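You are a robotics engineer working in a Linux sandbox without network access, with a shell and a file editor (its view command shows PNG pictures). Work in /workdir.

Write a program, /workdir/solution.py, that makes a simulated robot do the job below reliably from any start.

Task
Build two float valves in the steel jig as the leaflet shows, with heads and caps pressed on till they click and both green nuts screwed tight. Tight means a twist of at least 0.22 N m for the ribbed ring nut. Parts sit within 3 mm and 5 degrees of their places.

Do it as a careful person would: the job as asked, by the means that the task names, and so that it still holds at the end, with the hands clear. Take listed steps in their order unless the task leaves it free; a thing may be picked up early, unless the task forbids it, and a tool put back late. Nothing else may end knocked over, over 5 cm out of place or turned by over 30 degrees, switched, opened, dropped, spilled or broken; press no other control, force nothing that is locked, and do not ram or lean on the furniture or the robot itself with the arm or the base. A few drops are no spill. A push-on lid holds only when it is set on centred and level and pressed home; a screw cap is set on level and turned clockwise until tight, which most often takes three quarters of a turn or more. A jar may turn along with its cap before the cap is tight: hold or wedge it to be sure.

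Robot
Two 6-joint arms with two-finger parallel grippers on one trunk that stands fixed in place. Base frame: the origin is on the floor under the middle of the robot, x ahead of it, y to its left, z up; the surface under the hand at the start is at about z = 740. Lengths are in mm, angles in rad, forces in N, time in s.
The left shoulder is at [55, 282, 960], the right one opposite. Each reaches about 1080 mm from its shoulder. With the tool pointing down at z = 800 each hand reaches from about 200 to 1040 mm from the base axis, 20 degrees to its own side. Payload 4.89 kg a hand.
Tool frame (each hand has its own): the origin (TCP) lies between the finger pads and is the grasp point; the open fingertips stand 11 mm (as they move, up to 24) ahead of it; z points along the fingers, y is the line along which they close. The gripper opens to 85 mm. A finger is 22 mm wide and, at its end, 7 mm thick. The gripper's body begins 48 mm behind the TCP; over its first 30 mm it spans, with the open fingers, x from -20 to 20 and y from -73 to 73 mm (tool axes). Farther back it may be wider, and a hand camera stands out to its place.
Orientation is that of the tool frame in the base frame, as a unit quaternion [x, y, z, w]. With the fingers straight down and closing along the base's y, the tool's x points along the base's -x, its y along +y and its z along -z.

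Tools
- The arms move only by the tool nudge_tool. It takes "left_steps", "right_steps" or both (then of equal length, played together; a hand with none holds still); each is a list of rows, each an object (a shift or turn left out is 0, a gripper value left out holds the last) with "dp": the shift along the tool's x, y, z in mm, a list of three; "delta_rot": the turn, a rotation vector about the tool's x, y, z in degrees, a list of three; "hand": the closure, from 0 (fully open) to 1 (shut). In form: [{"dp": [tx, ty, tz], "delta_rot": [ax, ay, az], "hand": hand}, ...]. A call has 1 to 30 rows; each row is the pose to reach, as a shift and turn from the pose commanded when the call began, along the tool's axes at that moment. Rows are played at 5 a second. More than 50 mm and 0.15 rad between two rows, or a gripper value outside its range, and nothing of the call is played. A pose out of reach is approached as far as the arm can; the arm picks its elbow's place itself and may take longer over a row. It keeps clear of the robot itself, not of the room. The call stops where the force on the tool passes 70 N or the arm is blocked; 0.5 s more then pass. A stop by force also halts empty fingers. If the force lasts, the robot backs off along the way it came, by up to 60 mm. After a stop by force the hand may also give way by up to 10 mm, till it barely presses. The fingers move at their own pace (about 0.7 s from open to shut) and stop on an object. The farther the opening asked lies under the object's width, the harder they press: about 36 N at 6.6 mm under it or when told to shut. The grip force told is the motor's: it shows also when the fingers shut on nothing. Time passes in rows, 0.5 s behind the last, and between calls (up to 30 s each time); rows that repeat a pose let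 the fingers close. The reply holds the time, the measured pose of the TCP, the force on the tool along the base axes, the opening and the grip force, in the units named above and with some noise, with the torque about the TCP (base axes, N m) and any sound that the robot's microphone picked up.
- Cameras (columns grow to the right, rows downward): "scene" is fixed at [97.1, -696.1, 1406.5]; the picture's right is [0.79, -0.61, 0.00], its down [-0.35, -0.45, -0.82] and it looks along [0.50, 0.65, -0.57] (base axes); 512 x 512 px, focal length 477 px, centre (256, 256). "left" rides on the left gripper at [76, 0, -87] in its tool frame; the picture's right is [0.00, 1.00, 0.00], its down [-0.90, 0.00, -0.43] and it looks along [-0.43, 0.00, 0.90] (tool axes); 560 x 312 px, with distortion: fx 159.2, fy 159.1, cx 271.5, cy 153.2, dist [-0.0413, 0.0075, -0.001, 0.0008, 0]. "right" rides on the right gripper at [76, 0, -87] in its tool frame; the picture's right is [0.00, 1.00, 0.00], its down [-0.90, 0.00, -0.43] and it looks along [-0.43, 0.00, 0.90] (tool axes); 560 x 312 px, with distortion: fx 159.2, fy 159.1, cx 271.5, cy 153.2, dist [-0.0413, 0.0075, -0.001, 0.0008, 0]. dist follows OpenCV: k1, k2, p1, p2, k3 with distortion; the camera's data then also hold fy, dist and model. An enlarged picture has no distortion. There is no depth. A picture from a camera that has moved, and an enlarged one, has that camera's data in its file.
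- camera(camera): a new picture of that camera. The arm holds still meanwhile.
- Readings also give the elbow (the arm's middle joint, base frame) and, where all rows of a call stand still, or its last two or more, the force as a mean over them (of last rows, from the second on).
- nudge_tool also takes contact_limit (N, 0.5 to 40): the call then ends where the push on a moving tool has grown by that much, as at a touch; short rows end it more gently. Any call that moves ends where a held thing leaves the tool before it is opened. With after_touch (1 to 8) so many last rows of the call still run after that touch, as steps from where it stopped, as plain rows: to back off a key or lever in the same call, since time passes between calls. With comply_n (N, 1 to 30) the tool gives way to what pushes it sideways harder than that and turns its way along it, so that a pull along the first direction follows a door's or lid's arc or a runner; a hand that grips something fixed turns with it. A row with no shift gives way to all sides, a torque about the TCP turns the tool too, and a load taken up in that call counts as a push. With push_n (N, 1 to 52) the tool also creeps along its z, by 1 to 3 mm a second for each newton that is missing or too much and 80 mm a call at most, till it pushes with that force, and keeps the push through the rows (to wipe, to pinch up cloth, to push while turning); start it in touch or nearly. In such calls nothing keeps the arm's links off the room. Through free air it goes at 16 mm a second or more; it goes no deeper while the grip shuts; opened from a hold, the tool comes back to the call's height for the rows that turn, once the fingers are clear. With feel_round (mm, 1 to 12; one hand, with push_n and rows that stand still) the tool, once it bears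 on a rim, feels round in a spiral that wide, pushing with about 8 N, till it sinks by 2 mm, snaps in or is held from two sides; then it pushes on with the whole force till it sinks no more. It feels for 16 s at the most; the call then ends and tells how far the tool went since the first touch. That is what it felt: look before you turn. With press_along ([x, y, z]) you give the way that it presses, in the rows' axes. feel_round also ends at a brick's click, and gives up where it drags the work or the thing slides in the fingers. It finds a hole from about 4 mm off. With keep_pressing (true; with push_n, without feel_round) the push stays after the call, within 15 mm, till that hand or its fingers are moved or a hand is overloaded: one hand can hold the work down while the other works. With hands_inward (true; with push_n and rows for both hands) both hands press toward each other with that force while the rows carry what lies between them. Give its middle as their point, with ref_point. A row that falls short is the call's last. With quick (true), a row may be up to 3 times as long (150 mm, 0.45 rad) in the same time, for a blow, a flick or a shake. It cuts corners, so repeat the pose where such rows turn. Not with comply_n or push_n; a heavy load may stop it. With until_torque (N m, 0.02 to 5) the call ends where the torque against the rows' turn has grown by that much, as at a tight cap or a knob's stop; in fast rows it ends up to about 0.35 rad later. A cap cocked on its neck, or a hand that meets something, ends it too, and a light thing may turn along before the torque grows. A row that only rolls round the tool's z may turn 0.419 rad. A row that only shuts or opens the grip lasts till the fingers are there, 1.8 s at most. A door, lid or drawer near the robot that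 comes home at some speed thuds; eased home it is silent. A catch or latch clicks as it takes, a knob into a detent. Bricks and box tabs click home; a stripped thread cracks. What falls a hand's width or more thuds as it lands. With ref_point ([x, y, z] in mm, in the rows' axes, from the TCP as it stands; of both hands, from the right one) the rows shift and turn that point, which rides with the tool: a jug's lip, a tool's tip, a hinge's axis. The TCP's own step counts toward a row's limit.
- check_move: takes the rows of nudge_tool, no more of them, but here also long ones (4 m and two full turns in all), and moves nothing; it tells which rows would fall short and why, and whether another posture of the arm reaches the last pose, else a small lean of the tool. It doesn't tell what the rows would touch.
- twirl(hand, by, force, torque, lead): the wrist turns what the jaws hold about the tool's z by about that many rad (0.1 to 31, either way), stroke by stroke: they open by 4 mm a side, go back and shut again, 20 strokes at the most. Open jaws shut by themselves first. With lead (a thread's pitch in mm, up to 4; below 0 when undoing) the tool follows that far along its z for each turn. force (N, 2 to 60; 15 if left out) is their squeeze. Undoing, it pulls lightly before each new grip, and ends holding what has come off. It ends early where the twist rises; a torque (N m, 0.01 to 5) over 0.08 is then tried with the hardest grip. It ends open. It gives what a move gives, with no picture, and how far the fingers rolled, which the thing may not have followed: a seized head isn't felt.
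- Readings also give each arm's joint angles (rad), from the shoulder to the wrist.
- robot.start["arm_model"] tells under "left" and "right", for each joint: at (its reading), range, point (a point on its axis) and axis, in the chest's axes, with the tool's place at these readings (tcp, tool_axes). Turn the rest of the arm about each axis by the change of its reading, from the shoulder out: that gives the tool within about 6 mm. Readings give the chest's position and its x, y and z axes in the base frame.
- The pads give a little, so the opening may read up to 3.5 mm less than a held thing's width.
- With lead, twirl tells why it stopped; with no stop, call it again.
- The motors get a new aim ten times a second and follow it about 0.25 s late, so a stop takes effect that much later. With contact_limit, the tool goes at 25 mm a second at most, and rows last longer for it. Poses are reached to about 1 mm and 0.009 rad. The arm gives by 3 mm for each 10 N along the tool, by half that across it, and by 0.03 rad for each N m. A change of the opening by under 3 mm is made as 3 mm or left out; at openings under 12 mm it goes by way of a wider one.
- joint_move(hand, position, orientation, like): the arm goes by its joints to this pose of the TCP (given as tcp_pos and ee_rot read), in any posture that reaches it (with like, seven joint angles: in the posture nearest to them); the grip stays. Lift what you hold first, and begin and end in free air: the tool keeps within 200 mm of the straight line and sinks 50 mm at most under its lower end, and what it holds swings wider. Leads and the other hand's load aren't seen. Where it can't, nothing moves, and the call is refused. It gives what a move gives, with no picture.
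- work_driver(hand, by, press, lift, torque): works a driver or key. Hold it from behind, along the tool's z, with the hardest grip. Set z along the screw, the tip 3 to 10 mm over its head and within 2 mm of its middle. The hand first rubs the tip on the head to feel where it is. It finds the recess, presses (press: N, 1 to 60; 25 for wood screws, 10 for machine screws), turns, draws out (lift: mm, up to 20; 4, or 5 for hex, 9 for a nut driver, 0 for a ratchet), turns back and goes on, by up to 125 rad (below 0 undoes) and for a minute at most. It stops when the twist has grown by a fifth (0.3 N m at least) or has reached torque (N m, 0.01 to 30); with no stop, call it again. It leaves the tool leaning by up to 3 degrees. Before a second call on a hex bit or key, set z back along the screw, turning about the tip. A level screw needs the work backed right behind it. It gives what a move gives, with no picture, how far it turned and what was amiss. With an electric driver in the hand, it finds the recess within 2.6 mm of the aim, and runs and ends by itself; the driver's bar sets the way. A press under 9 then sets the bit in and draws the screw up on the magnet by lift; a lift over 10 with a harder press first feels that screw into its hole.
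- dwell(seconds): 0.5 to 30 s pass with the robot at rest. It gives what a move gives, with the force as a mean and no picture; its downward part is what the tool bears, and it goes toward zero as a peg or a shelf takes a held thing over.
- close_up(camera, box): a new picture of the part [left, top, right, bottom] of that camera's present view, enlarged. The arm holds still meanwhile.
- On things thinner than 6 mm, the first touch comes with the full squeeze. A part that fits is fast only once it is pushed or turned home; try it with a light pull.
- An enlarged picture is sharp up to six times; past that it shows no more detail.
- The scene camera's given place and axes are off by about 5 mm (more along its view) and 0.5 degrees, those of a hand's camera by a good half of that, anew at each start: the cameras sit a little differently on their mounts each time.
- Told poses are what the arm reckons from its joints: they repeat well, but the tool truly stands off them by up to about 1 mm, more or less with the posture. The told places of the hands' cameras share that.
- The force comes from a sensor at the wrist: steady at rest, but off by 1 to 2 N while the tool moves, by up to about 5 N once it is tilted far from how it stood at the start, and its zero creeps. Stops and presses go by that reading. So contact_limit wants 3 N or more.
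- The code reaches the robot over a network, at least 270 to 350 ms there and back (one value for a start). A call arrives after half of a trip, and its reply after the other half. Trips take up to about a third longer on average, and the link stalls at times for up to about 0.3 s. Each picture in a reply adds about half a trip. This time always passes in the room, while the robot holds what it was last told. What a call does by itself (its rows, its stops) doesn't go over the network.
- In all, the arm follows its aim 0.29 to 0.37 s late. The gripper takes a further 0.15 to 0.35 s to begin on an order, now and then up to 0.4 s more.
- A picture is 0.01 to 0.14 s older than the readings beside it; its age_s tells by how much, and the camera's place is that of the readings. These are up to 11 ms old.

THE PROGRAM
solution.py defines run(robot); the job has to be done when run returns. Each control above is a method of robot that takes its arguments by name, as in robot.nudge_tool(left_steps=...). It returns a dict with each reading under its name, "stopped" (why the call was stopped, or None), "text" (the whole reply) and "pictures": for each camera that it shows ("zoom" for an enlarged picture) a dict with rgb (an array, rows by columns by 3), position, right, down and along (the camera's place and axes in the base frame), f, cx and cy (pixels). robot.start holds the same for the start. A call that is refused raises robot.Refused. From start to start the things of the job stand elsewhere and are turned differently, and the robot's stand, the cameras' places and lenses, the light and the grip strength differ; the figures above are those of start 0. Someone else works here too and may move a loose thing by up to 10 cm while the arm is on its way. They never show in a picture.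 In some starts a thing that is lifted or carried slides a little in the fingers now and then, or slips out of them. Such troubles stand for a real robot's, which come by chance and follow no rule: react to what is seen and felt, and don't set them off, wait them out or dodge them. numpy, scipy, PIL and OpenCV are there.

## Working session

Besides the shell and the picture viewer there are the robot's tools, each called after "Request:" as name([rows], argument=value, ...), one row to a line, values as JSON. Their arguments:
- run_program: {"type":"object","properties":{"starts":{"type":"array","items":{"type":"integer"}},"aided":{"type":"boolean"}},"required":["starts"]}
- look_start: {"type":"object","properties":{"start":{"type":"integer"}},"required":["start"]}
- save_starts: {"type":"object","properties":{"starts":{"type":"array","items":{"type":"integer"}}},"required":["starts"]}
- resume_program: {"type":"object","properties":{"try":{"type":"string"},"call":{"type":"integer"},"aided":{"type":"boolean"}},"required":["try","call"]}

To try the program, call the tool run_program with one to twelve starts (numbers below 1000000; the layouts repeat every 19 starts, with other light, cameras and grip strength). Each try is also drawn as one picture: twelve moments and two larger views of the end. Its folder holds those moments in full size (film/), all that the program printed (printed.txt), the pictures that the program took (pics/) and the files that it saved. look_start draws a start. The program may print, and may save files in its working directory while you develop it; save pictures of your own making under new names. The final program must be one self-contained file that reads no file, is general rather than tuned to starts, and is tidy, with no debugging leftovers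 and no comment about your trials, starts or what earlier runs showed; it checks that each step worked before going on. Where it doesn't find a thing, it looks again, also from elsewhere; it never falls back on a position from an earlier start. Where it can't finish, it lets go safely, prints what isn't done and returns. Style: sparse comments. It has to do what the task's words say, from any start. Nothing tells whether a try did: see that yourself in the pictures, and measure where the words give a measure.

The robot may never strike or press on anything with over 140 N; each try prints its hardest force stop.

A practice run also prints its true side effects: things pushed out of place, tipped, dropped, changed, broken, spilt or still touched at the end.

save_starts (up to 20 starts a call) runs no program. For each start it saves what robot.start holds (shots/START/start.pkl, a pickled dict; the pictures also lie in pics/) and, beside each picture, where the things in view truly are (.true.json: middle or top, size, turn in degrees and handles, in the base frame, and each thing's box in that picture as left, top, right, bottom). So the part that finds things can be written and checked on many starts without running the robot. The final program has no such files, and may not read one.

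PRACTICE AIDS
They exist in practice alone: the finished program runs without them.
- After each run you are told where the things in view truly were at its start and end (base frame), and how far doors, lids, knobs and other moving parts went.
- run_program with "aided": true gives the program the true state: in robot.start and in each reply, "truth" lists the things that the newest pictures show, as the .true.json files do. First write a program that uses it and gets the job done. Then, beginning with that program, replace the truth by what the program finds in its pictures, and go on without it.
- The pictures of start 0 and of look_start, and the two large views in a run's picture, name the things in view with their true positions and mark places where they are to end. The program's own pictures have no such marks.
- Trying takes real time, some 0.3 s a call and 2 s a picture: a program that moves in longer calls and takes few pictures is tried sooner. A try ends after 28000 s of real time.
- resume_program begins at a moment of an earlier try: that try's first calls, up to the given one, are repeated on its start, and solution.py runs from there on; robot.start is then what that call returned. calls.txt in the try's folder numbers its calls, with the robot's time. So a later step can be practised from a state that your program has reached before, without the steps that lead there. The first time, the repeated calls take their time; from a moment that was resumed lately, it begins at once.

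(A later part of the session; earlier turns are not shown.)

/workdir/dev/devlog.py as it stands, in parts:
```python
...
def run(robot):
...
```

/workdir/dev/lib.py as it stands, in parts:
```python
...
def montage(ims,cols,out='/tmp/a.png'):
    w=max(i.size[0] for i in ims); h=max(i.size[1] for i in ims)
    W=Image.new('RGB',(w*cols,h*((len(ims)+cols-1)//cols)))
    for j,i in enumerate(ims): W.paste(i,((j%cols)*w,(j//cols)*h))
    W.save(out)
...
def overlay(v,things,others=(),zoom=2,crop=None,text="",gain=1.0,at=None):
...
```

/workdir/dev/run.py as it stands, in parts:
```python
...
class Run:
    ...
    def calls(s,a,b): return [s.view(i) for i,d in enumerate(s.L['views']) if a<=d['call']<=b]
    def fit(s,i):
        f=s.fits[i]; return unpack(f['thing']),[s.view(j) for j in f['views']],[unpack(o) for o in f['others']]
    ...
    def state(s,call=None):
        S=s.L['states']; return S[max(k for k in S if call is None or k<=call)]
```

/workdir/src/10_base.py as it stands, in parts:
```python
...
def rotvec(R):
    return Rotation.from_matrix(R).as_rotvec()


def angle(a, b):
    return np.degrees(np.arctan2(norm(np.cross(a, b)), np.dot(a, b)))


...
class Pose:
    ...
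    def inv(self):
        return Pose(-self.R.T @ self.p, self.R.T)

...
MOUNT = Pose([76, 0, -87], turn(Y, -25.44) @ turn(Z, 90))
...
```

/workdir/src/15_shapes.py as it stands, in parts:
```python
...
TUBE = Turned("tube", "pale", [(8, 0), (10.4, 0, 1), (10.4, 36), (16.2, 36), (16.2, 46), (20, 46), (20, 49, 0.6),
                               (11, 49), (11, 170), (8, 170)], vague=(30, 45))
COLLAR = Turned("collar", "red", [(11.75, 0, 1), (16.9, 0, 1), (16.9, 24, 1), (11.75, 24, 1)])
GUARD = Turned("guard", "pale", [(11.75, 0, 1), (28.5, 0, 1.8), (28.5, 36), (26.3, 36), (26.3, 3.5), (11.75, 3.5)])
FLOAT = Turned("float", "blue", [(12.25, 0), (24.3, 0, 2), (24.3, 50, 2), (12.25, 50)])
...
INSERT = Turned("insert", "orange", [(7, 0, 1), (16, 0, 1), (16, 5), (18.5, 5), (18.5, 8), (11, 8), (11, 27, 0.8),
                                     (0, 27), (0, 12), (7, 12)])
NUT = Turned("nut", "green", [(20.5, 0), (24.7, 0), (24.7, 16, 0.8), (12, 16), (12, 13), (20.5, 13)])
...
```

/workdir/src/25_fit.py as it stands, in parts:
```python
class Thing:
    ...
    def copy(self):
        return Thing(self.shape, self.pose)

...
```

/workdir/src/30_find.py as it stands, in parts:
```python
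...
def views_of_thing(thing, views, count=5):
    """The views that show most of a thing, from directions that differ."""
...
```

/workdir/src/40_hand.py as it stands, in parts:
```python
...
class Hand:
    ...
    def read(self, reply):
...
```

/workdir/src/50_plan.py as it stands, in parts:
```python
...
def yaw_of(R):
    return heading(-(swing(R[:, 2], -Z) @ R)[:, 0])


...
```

View /tmp/a.png

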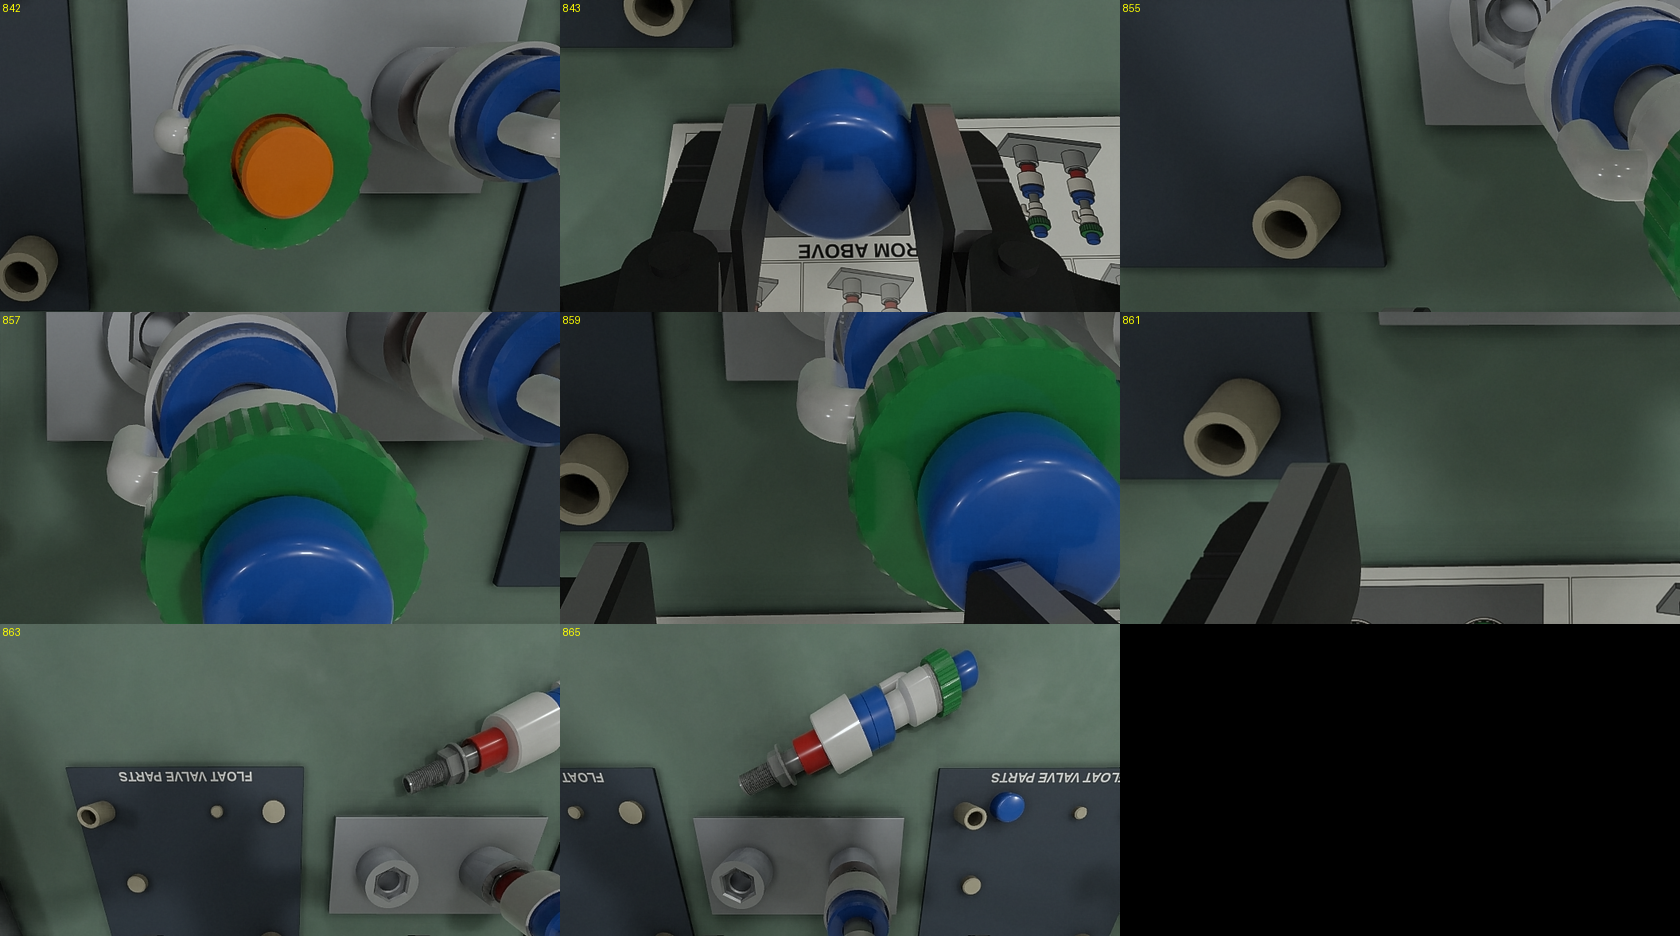

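```bash
cd /workdir && grep "rated\|found" runs/025_start2/log.txt | cut -c1-700 | sed 's/array//g' | head -8; cat > /tmp/t.py <<'E'
exec(open('/workdir/dev/run.py').read())
R=Run('025_start2')
V=R.calls(43,82)
t=Thing(TUBE,Pose([750,-242,746]))
W=views_of_thing(t,V,6)
fit(t,W,reach=5); print(t.pose.p,t.tilt,t.support)
montage([overlay(v,[],zoom=1,text=str(v.call)) for v in W],3)
E
python /tmp/t.py
```

```text
[21 25s] calibrated right 12 (([608.7, -39.6, 800.5]), 0.6281354426599662) [ 4.  -0.7 -3.2]
[42 56s] calibrated left 12 (([608.8, -39.8, 800.6]), 0.6757660109529023) [ 1.2  0.4 -3.9]
[80 112s] rated [('diaphragm', ([520., 344., 752.]), 3, 0.94), ('diaphragm', ([ 490., -223.,  751.]), 9, 0.71), ('float', ([717., 151., 771.]), 1, 1.04), ('float', ([ 733., -421.,  772.]), 1, 0.74), ('cap', ([544., 205., 755.]), 2, 1.04), ('cap', ([ 542., -344.,  756.]), 6, 0.77), ('nut', ([ 629., -229.,  755.]), 3, 0.88), ('nut', ([507., 104., 752.]), 10, 0.83), ('insert', ([544., 266., 759.]), 1, 1.01), ('insert', ([ 574., -390.,  759.]), 1, 0.8), ('tube', ([891., 341., 757.]), 94, 0.95), ('tube', ([ 749., -243.,  832.]), 1, 0.67), ('tube', ([944., 341., 754.]), 94, 0.66), ('guard', ([717., 239., 764.]), 0, 1.05), ('guar
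[80 112s] rated [('diaphragm', ([ 490., -223.,  751.]), 9, 0.72), ('tube', ([ 749., -242.,  832.]), 1, 0.68)]
[80 112s] found [('guard', ([717., 239., 764.]), 0, 0.73), ('cap', ([544., 205., 755.]), 2, 0.69), ('float', ([717., 151., 771.]), 1, 0.73), ('insert', ([544., 266., 759.]), 1, 0.69), ('head', ([644., 357., 767.]), 90, 0.74), ('filter', ([569., 159., 768.]), 0, 0.65), ('collar', ([655., 221., 759.]), 3, 0.61), ('tube', ([891., 341., 757.]), 94, 0.72), ('diaphragm', ([520., 344., 752.]), 3, 0.64), ('filter', ([ 459., -334.,  747.]), 84, 0.59), ('nut', ([ 629., -229.,  755.]), 3, 0.52), ('head', ([ 627., -387.,  771.]), 3, 0.55), ('nut', ([507., 104., 752.]), 10, 0.57), ('collar', ([ 601., -313.,  760.]), 2, 0.44), ('insert'
[189 316s] rated [('diaphragm', ([ 490., -222.,  751.]), 3, 0.67), ('cap', ([ 546., -346.,  757.]), 13, 0.79), ('cap', ([448., 682., 758.]), 88, 0.66), ('cap', ([390., 668., 762.]), 79, 0.68), ('cap', ([463., 667., 764.]), 62, 0.62), ('nut', ([ 630., -229.,  755.]), 4, 0.69), ('tube', ([ 748., -241.,  833.]), 0, 0.63), ('collar', ([ 603., -312.,  759.]), 1, 0.76), ('filter', ([ 460., -333.,  748.]), 86, 0.75)]
[189 316s] rated [('diaphragm', ([ 489., -225.,  747.]), 3, 0.66), ('nut', ([ 629., -229.,  755.]), 0, 0.7), ('tube', ([ 748., -241.,  832.]), 0, 0.64)]
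[189 316s] found [('cap', ([ 546., -346.,  757.]), 13, 0.48), ('collar', ([ 603., -312.,  759.]), 1, 0.44), ('filter', ([ 460., -333.,  748.]), 86, 0.45)]
[ 749.29 -242.79  747.88] 0.34153073400437317 0.4418054356266002
```

View /tmp/a.png

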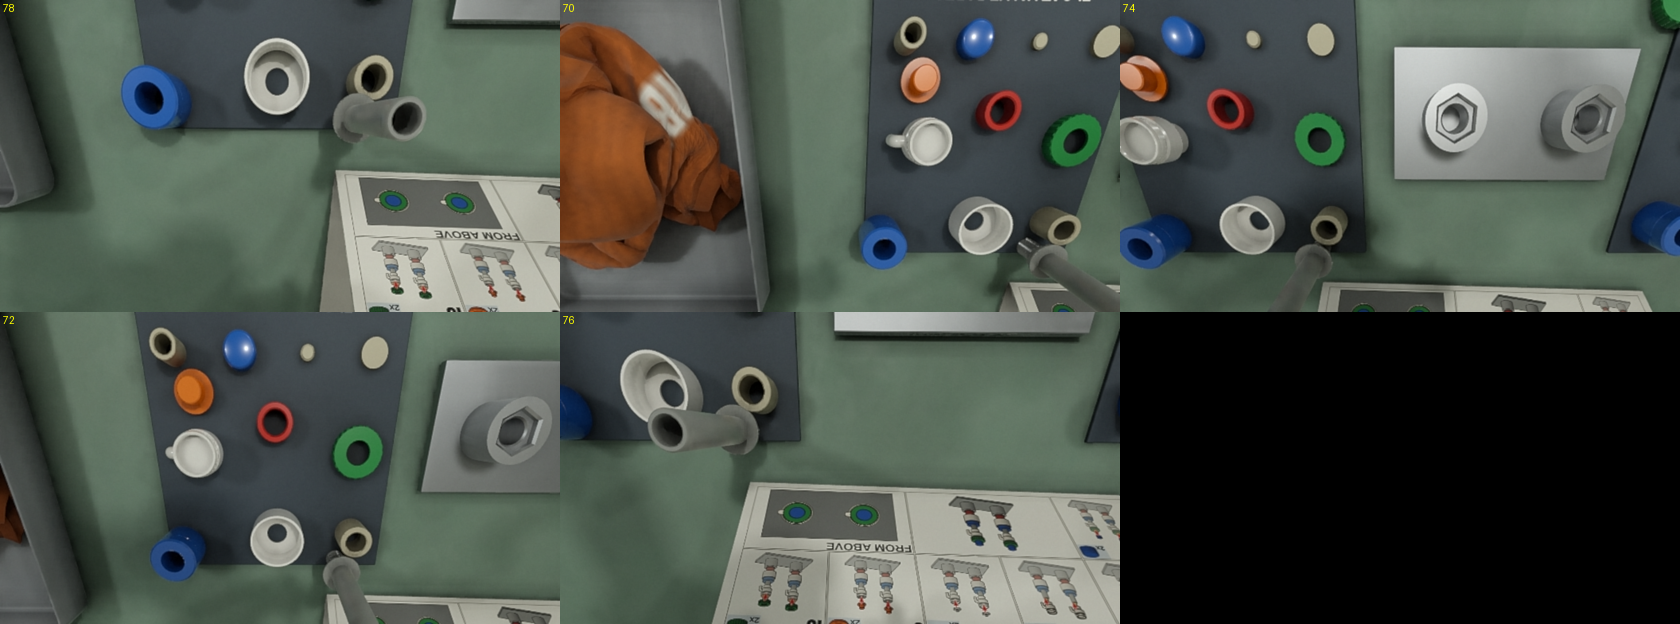

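```bash
cd /workdir && cat > /tmp/t.py <<'E'
exec(open('/workdir/dev/run.py').read())
R=Run('025_start2')
V=[v for v in R.calls(43,82) if v.hand.side=='right']
h=V[0].hand
for v in V: v.hand=h
C=R.calls(3,21)
for v in C: v.hand=h
print([v.tool.p.round() for v in V])
T=[Thing(s,Pose(p)) for s,p in ((TUBE,[749,-242,746]),(COLLAR,[602,-314,746]),(GUARD,[717,-312,746]),(FLOAT,[734,-422,746]),(INSERT,[576,-392,746]),(NUT,[629,-229,746]))]
def rep():
    for t in T:
        W=views_of_thing(t,V,5); fit(t,W,reach=4); print(t.shape.name,t.pose.p,round(t.tilt,1),round(t.support,2),end=' | ')
        out=[]
        for v in W:
            u=t.copy(); fit(u,[v],reach=4,freedom=(5,5,.01,.01,.01,.01)); out.append((v.call,(u.pose.p-t.pose.p)[:2].round(1).tolist(),round(float(u.support),2)))
        print(out)
rep()
m0=h.mount
for it in range(6):
    for t in T: fit(t,views_of_thing(t,V,6),reach=2.5,remount=h)
d=m0.inv()@h.mount; print('mount change',d.p,np.degrees(rotvec(d.R)), 'orig',np.degrees(rotvec((MOUNT.inv()@m0).R)))
rep()
E
python /tmp/t.py | sed 's/array//g'
```

```text
[([ 548., -149., 1010.]), ([ 548., -309., 1010.]), ([ 549., -469., 1010.]), ([ 689., -469., 1010.]), ([ 689., -309., 1010.]), ([ 688., -149., 1010.]), ([ 828., -149., 1010.]), ([ 829., -309., 1010.]), ([ 828., -469., 1010.])]
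tube [ 749.14 -242.78  748.22] 0.3 0.44 | [(78, [0.3, 1.5], 0.67), (70, [1.9, -0.7], 0.67), (74, [-2.7, 0.8], 0.7), (72, [-0.1, -0.0], 0.72), (76, [-1.9, 2.6], 0.68)]
collar [ 600.05 -312.07  747.67] 3.2 0.43 | [(72, [1.1, 1.5], 0.43), (64, [-0.5, -1.1], 0.62), (68, [3.6, -1.5], 0.62), (66, [2.0, -1.8], 0.58), (74, [-0.3, 0.2], 0.64)]
guard [ 716.42 -311.53  746.22] 1.6 0.46 | [(78, [-0.3, 1.1], 0.65), (70, [1.9, -0.6], 0.75), (74, [-2.1, -0.2], 0.69), (72, [-0.0, -0.6], 0.73), (76, [-2.4, 1.1], 0.56)]
float [ 732.79 -421.01  746.57] 0.5 0.44 | [(80, [1.8, 0.9], 0.69), (74, [-2.1, -0.5], 0.67), (78, [0.0, 1.1], 0.7), (72, [-0.2, -0.7], 0.72), (70, [1.6, -0.8], 0.71)]
insert [ 573.54 -390.62  745.42] 1.6 0.46 | [(70, [2.4, 0.4], 0.58), (64, [-1.8, -0.8], 0.63), (72, [0.4, 0.9], 0.61), (66, [0.5, -0.6], 0.55), (74, [-1.1, 0.2], 0.67)]
nut [ 629.64 -229.4   747.13] 3.6 0.51 | [(74, [-1.3, 0.3], 0.69), (68, [2.7, -0.8], 0.73), (72, [0.7, 0.8], 0.72), (66, [1.0, -0.7], 0.75), (64, [-1.6, -1.0], 0.77)]
mount change [-0.4  -0.14 -0.28] [ 0.11  0.39 -0.62] orig [-0.2   0.08  0.39]
tube [ 748.02 -240.34  746.66] 0.1 0.7 | [(78, [0.1, -0.2], 0.71), (70, [0.2, 0.3], 0.68), (74, [-0.3, 0.2], 0.7), (72, [0.0, -0.0], 0.71), (76, [-0.1, 0.1], 0.69)]
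collar [ 600.42 -311.65  747.77] 5.3 0.58 | [(72, [0.2, -0.0], 0.44), (64, [-0.5, 0.7], 0.61), (68, [-0.1, 0.1], 0.61), (66, [0.2, -0.2], 0.61), (74, [-0.1, -0.1], 0.61)]
guard [ 715.5  -310.18  746.64] 1.5 0.7 | [(78, [-0.1, 0.1], 0.66), (70, [-0.1, -0.3], 0.73), (74, [-0.0, 0.2], 0.74), (72, [0.0, -0.1], 0.74), (76, [-0.1, -0.0], 0.59)]
float [ 733.39 -420.34  746.09] 0.7 0.72 | [(80, [-0.2, 0.0], 0.67), (74, [-0.0, 0.2], 0.68), (78, [0.1, -0.1], 0.71), (72, [0.1, -0.1], 0.71), (70, [-0.1, 0.0], 0.72)]
insert [ 575.05 -389.99  747.06] 1.5 0.62 | [(72, [-0.2, -0.1], 0.63), (64, [-1.2, 0.8], 0.67), (68, [0.1, -1.0], 0.6), (66, [-0.7, -0.6], 0.58), (74, [0.2, -0.1], 0.69)]
nut [ 627.87 -228.39  747.67] 0.4 0.75 | [(74, [0.2, -0.4], 0.71), (68, [-0.1, -0.0], 0.74), (72, [0.2, 0.1], 0.74), (66, [0.3, 0.1], 0.77), (64, [-0.4, 0.3], 0.78)]
```

```bash
cd /workdir && cat > dev/lg.sh <<'E'
awk -F'[][ ]' -v a=$2 -v b=$3 '$2>=a && $2<=b' /workdir/runs/$1/log.txt | grep -v "STATE\|rated$4" | sed 's/array//g; s/  */ /g' | cut -c1-${W:-190}
E
bash dev/lg.sh 025_start3 600 740 "\| way "; echo; bash dev/lg.sh 025_start8 355 440 ; echo; bash dev/lg.sh 025_start5 485 560 "\| way "
```

```text
[601 1021s] set on diaphragm left bottom [609.2 22.1 956.4] seat 952 drop 4.0 [-0.6 0.4 0.3]
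[607 1029s] fit 72 inspect diaphragm [608.8 22.2 958.9] tilt 0.17 support 0.82 latest 0.79
[607 1029s] inspect diaphragm left [-0.9 -0.3 0. ] 0.82 free [ 0.1 0.1 -0.3] 1.0 0.76
[618 1054s] found [('diaphragm', ([ 531., -200., 754.]), 4, 0.6)]
[624 1064s] fit 73 locate diaphragm [ 531.2 -199.5 746.4] tilt 173.0 support 0.6 latest 0.64
[624 1064s] grip right diaphragm bottom 5 44.8 [ 530.5 -196.5 771.2] -71.71 7.0
[631 1075s] fit 74 take diaphragm [ 531.3 -199.6 746.2] tilt 172.3 support 0.55 latest 0.39
[635 1085s] fit 75 hold diaphragm [509.7 -35.8 930.1] tilt 89.68 support 0.43 latest 0.43
[635 1085s] in hand [-0.1 0. 18.8] [-0.3 0.6 19.2] 0.19
[641 1093s] fit 76 locate diaphragm [509.3 -36.1 930.6] tilt 83.03 support 0.34 latest 0.34
[641 1093s] grip left diaphragm side 8 44.8 [504.7 -35.1 945.2] 4.63 4.06
[648 1104s] fit 77 take diaphragm [509.9 -35.8 929.6] tilt 88.85 support 0.31 latest 0.31
[651 1111s] TROUBLE the right arm was stopped: None
[654 1123s] reply left [429. 112.1 772.3] F [-1. 0.4 1.3] open 29.3 stopped in row 7 (left hand): the force on the tool changed by as much as was asked; the commanded pose now li 
[667 1144s] gone diaphragm [432.3 112.2 755.7] 0.06
[667 1144s] found [('diaphragm', ([403., 122., 749.]), 133, 0.63)]
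[674 1155s] fit 78 locate diaphragm [400. 128.3 754.5] tilt 45.43 support 0.66 latest 0.69
[674 1155s] grip left diaphragm side 5.44 44.8 [403.6 121.2 768.2] 122.52 14.86
[680 1170s] fit 79 take diaphragm [400. 128.2 754.4] tilt 45.41 support 0.57 latest 0.3
[680 1170s] opening 44.8
[682 1174s] TROUBLE the diaphragm has gone from between the fingers
[692 1190s] found [('diaphragm', ([404., 122., 749.]), 131, 0.72)]
[698 1199s] fit 80 locate diaphragm [400.1 128.3 754.3] tilt 45.24 support 0.57 latest 0.6
[698 1199s] grip left diaphragm side 5.44 44.8 [405.3 122.2 768. ] 126.79 14.97
[703 1212s] fit 81 take diaphragm [400. 128.3 754.3] tilt 45.62 support 0.5 latest 0.26
[703 1212s] opening 44.8
[705 1216s] TROUBLE the diaphragm has gone from between the fingers
[715 1232s] found [('diaphragm', ([404., 122., 748.]), 134, 0.72)]
[721 1241s] fit 82 locate diaphragm [404. 122.7 748. ] tilt 135.17 support 0.59 latest 0.63
[721 1241s] grip left diaphragm side 5.44 44.8 [403.8 121.1 768.5] -57.09 15.46
[728 1253s] fit 83 take diaphragm [403.9 122.6 748.1] tilt 134.84 support 0.57 latest 0.6
[732 1263s] fit 84 hold diaphragm [503.6 -96.9 965.6] tilt 25.98 support 0.29 latest 0.29
[732 1263s] in hand [ 1.2 0. 17.1] [ 1.4 -0.1 18. ] 3.62
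[738 1272s] fit 85 locate diaphragm [502.4 -96.1 965.2] tilt 31.62 support 0.52 latest 0.53
[738 1272s] grip right diaphragm top 8 24.5 [ 513.7 -100.3 984.7] 63.49 31.62

[356 608s] set on filter right bottom [ 659.4 -150.2 894.9] seat 895 drop -2.0 [-0.6 0.2 5.3]
[358 612s] way right [([ 679., -106., 994.])]
[360 614s] way right [([ 679., -196., 994.])]
[362 616s] fit 44 inspect filter [ 659.7 -150.2 917. ] tilt 0.03 support 0.74 latest 0.69
[362 616s] inspect filter right [0.8 0.3 0. ] 0.74 free [-0. 0.1 -0.1] 0.68 0.76
[362 616s] way right [([ 589., -420., 1050.])]
[363 620s] way left [([747., 30., 834.]), ([747., 30., 821.])]
[365 625s] way left [([747., 30., 874.]), ([657., 28., 874.]), ([657., 28., 822.])]
[366 629s] TROUBLE the left arm was stopped: None
[366 629s] way left [([659., 26., 909.]), ([ 599., -84., 1010.])]
[367 633s] TROUBLE the left arm was stopped: None
[367 633s] way left [([ 589., 240., 1050.])]
[368 636s] way right [([ 538., -201., 1010.])]
[370 639s] way right [([ 538., 19., 1010.])]
[372 642s] way right [([ 598., -91., 1010.])]
[374 644s] way right [([ 668., 19., 1010.])]
[376 647s] way right [([ 668., -201., 1010.])]
[378 650s] found []
[378 650s] way right [([ 589., -420., 1050.])]
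[379 654s] way left [([ 459., -90., 1010.])]
[381 657s] way left [([ 459., 100., 1010.])]
[383 660s] way left [([ 459., 260., 1010.])]
[385 662s] way left [([ 459., 430., 1010.])]
[387 665s] way left [([ 659., 430., 1010.])]
[389 668s] way left [([ 659., 260., 1010.])]
[391 671s] way left [([ 659., 100., 1010.])]
[393 674s] way left [([ 659., -90., 1010.])]
[395 677s] way left [([ 727., -90., 1010.])]
[397 679s] way left [([ 809., 100., 1010.])]
[399 682s] way left [([ 809., 260., 1010.])]
[401 685s] way left [([ 809., 430., 1010.])]
[403 688s] way left [([ 589., 240., 1050.])]
[404 691s] way right [([ 459., -90., 1010.])]
[406 694s] way right [([ 459., -280., 1010.])]
[408 697s] way right [([ 459., -440., 1010.])]
[410 700s] way right [([ 459., -610., 1010.])]
[412 703s] way right [([ 659., -610., 1010.])]
[414 706s] way right [([ 659., -440., 1010.])]
[416 708s] way right [([ 659., -280., 1010.])]
[418 711s] way right [([ 659., -90., 1010.])]
[420 714s] way right [([ 809., -90., 1010.])]
[422 717s] way right [([ 809., -280., 1010.])]
[424 720s] way right [([ 809., -440., 1010.])]
[426 722s] way right [([ 809., -610., 1010.])]
[428 725s] gone diaphragm [565.3 350.1 748.3] 0.44
[428 725s] found [('diaphragm', ([566., 350., 746.]), 2, 0.53)]
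[428 725s] TROUBLE no filter was found
[428 725s] way right [([ 589., -420., 1050.])]
[429 732s] way left [([ 599., 20., 1010.])]
[431 734s] way left [([ 599., 180., 1010.])]
[433 737s] way left [([ 599., 340., 1010.])]
[435 740s] way left [([ 739., 340., 1010.])]
[437 742s] way left [([ 739., 180., 1010.])]
[439 745s] way left [([ 739., 20., 1010.])]

[489 829s] fit 61 locate head [664.6 145.9 761.3] tilt 90.64 support 0.66 latest 0.67
[489 829s] grip left head side 10 47 [688.7 150.3 772.5] 0.14 21.12
[495 844s] reply left [688.9 151.9 776.3] F [-0.8 -0.6 0.7] open 47.3 stopped in row 7 (left hand): the force on the tool changed by as much as was asked; the commanded pose now li 
[495 844s] opening 47.3
[497 847s] TROUBLE the fingers met something at the head
[507 861s] found [('head', ([665., 146., 761.]), 91, 0.68)]
[513 873s] fit 62 locate head [664.5 145.6 761.1] tilt 90.72 support 0.62 latest 0.64
[513 873s] grip left head side 10 53 [688.6 150.4 772.1] 0.33 22.63
[519 886s] reply left [689. 151.6 776.7] F [-0.4 -1.3 1.2] open 53.2 stopped in row 7 (left hand): the force on the tool changed by as much as was asked; the commanded pose now li 
[519 886s] opening 53.2
[521 890s] TROUBLE the fingers met something at the head
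[531 904s] found [('head', ([665., 145., 761.]), 91, 0.66)]
[537 916s] fit 63 locate head [664.7 144.7 761.5] tilt 89.72 support 0.65 latest 0.68
[537 916s] grip left head side 10 53 [694.8 145.2 772.2] -0.66 29.83
[542 926s] fit 64 take head [664.8 144.6 761.6] tilt 90.07 support 0.65 latest 0.64
[546 945s] fit 65 hold head [553.1 -18.6 923.3] tilt 83.12 support 0.53 latest 0.53
[546 945s] in hand [42.2 0. 42.4] [42.2 -1.2 43.1] 1.45
[552 954s] fit 66 locate head [553.1 -18.3 922.4] tilt 82.46 support 0.76 latest 0.77
[552 954s] grip right head side 10 55 [554. -18.9 933.9] 93.27 22.87
[559 966s] fit 67 take head [553.2 -18.2 922.3] tilt 82.46 support 0.72 latest 0.6
```

```bash
cd /workdir && bash dev/lg.sh 025_start8 440 500 "\| way "; cat > /tmp/t.py <<'E'
exec(open('/workdir/dev/run.py').read())
R=Run('025_start8')
V=R.calls(364,372)
print([(v.call,v.tool.p.round(),round(yaw_of(v.tool.R)),round(angle(v.tool.axis,-Z))) for v in V])
ims=[overlay(v,[],zoom=1,text=str(v.call)) for v in V[:3]]
R=Run('025_start3')
for i in (73,78,82):
    t,V,O=R.fit(i); ims+=[overlay(V[0],[],O,zoom=1),overlay(V[1],[],O,zoom=1),overlay(V[1],[t],O,zoom=1,text=str(i))]
montage(ims,3)
print([(n,p.round(1)) for n,p,_ in R.state(607)['fixed'][2:]], [(n,p.round(1),r[2,2]) for n,p,r in R.state(607)['loose'] if n=='diaphragm'])
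E
python /tmp/t.py | sed 's/array//g'
```

```text
[466 784s] found [('filter', ([701., 36., 756.]), 56, 0.57)]
[473 800s] fit 45 locate filter [700.3 34.7 755.9] tilt 57.55 support 0.65 latest 0.68
[473 800s] grip left filter side 5.5 26.2 [699.6 46.4 767.5] -87.51 2.67
[476 805s] fit 46 take filter [700.3 34.5 755.7] tilt 57.85 support 0.63 latest 0.59
[480 816s] fit 47 hold filter [550.3 -97.5 933.9] tilt 2.1 support 0.54 latest 0.54
[480 816s] in hand [ 7.6 -0. 23.7] [ 7.1 0.2 23.3] 2.18
[486 824s] fit 48 locate filter [550.2 -97. 934.2] tilt 1.96 support 0.66 latest 0.62
[486 824s] grip right filter top 9 25.4 [549.2 -97.8 971.3] -19.33 1.96
[489 829s] fit 49 take filter [550.2 -97. 934.1] tilt 2.1 support 0.62 latest 0.48
[498 846s] fit 50 hold filter [704.3 -56.6 973.7] tilt 0.84 support 0.68 latest 0.68
[498 846s] in hand [-0.3 0. 59.3] [-0.9 -0.7 59.4] 1.05
[498 846s] fit 51 mate tube [659.5 -30.4 841.9] tilt 0.15 support 0.59 latest 0.54
[498 846s] mate [659.2 -30.6 927. ] [659.6 -30.6 926.9]
[(365, ([747.,  30., 821.]), -88, 2), (370, ([ 538., -201., 1010.]), 0, 0), (372, ([ 538.,   19., 1010.]), 0, 0)]
[('holder1', ([ 544.9, -406.6,  745.8])), ('holder0', ([ 717.5, -225.6,  745.4])), ('holder1', ([544.3, 143.9, 746.1])), ('holder2', ([ 544.6, -220.7,  746.2])), ('holder3', ([629.2, 164.9, 746.3])), ('holder0', ([717.5, 324.9, 746.2])), ('holder2', ([544.4, 329.7, 746.6]))] []
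```

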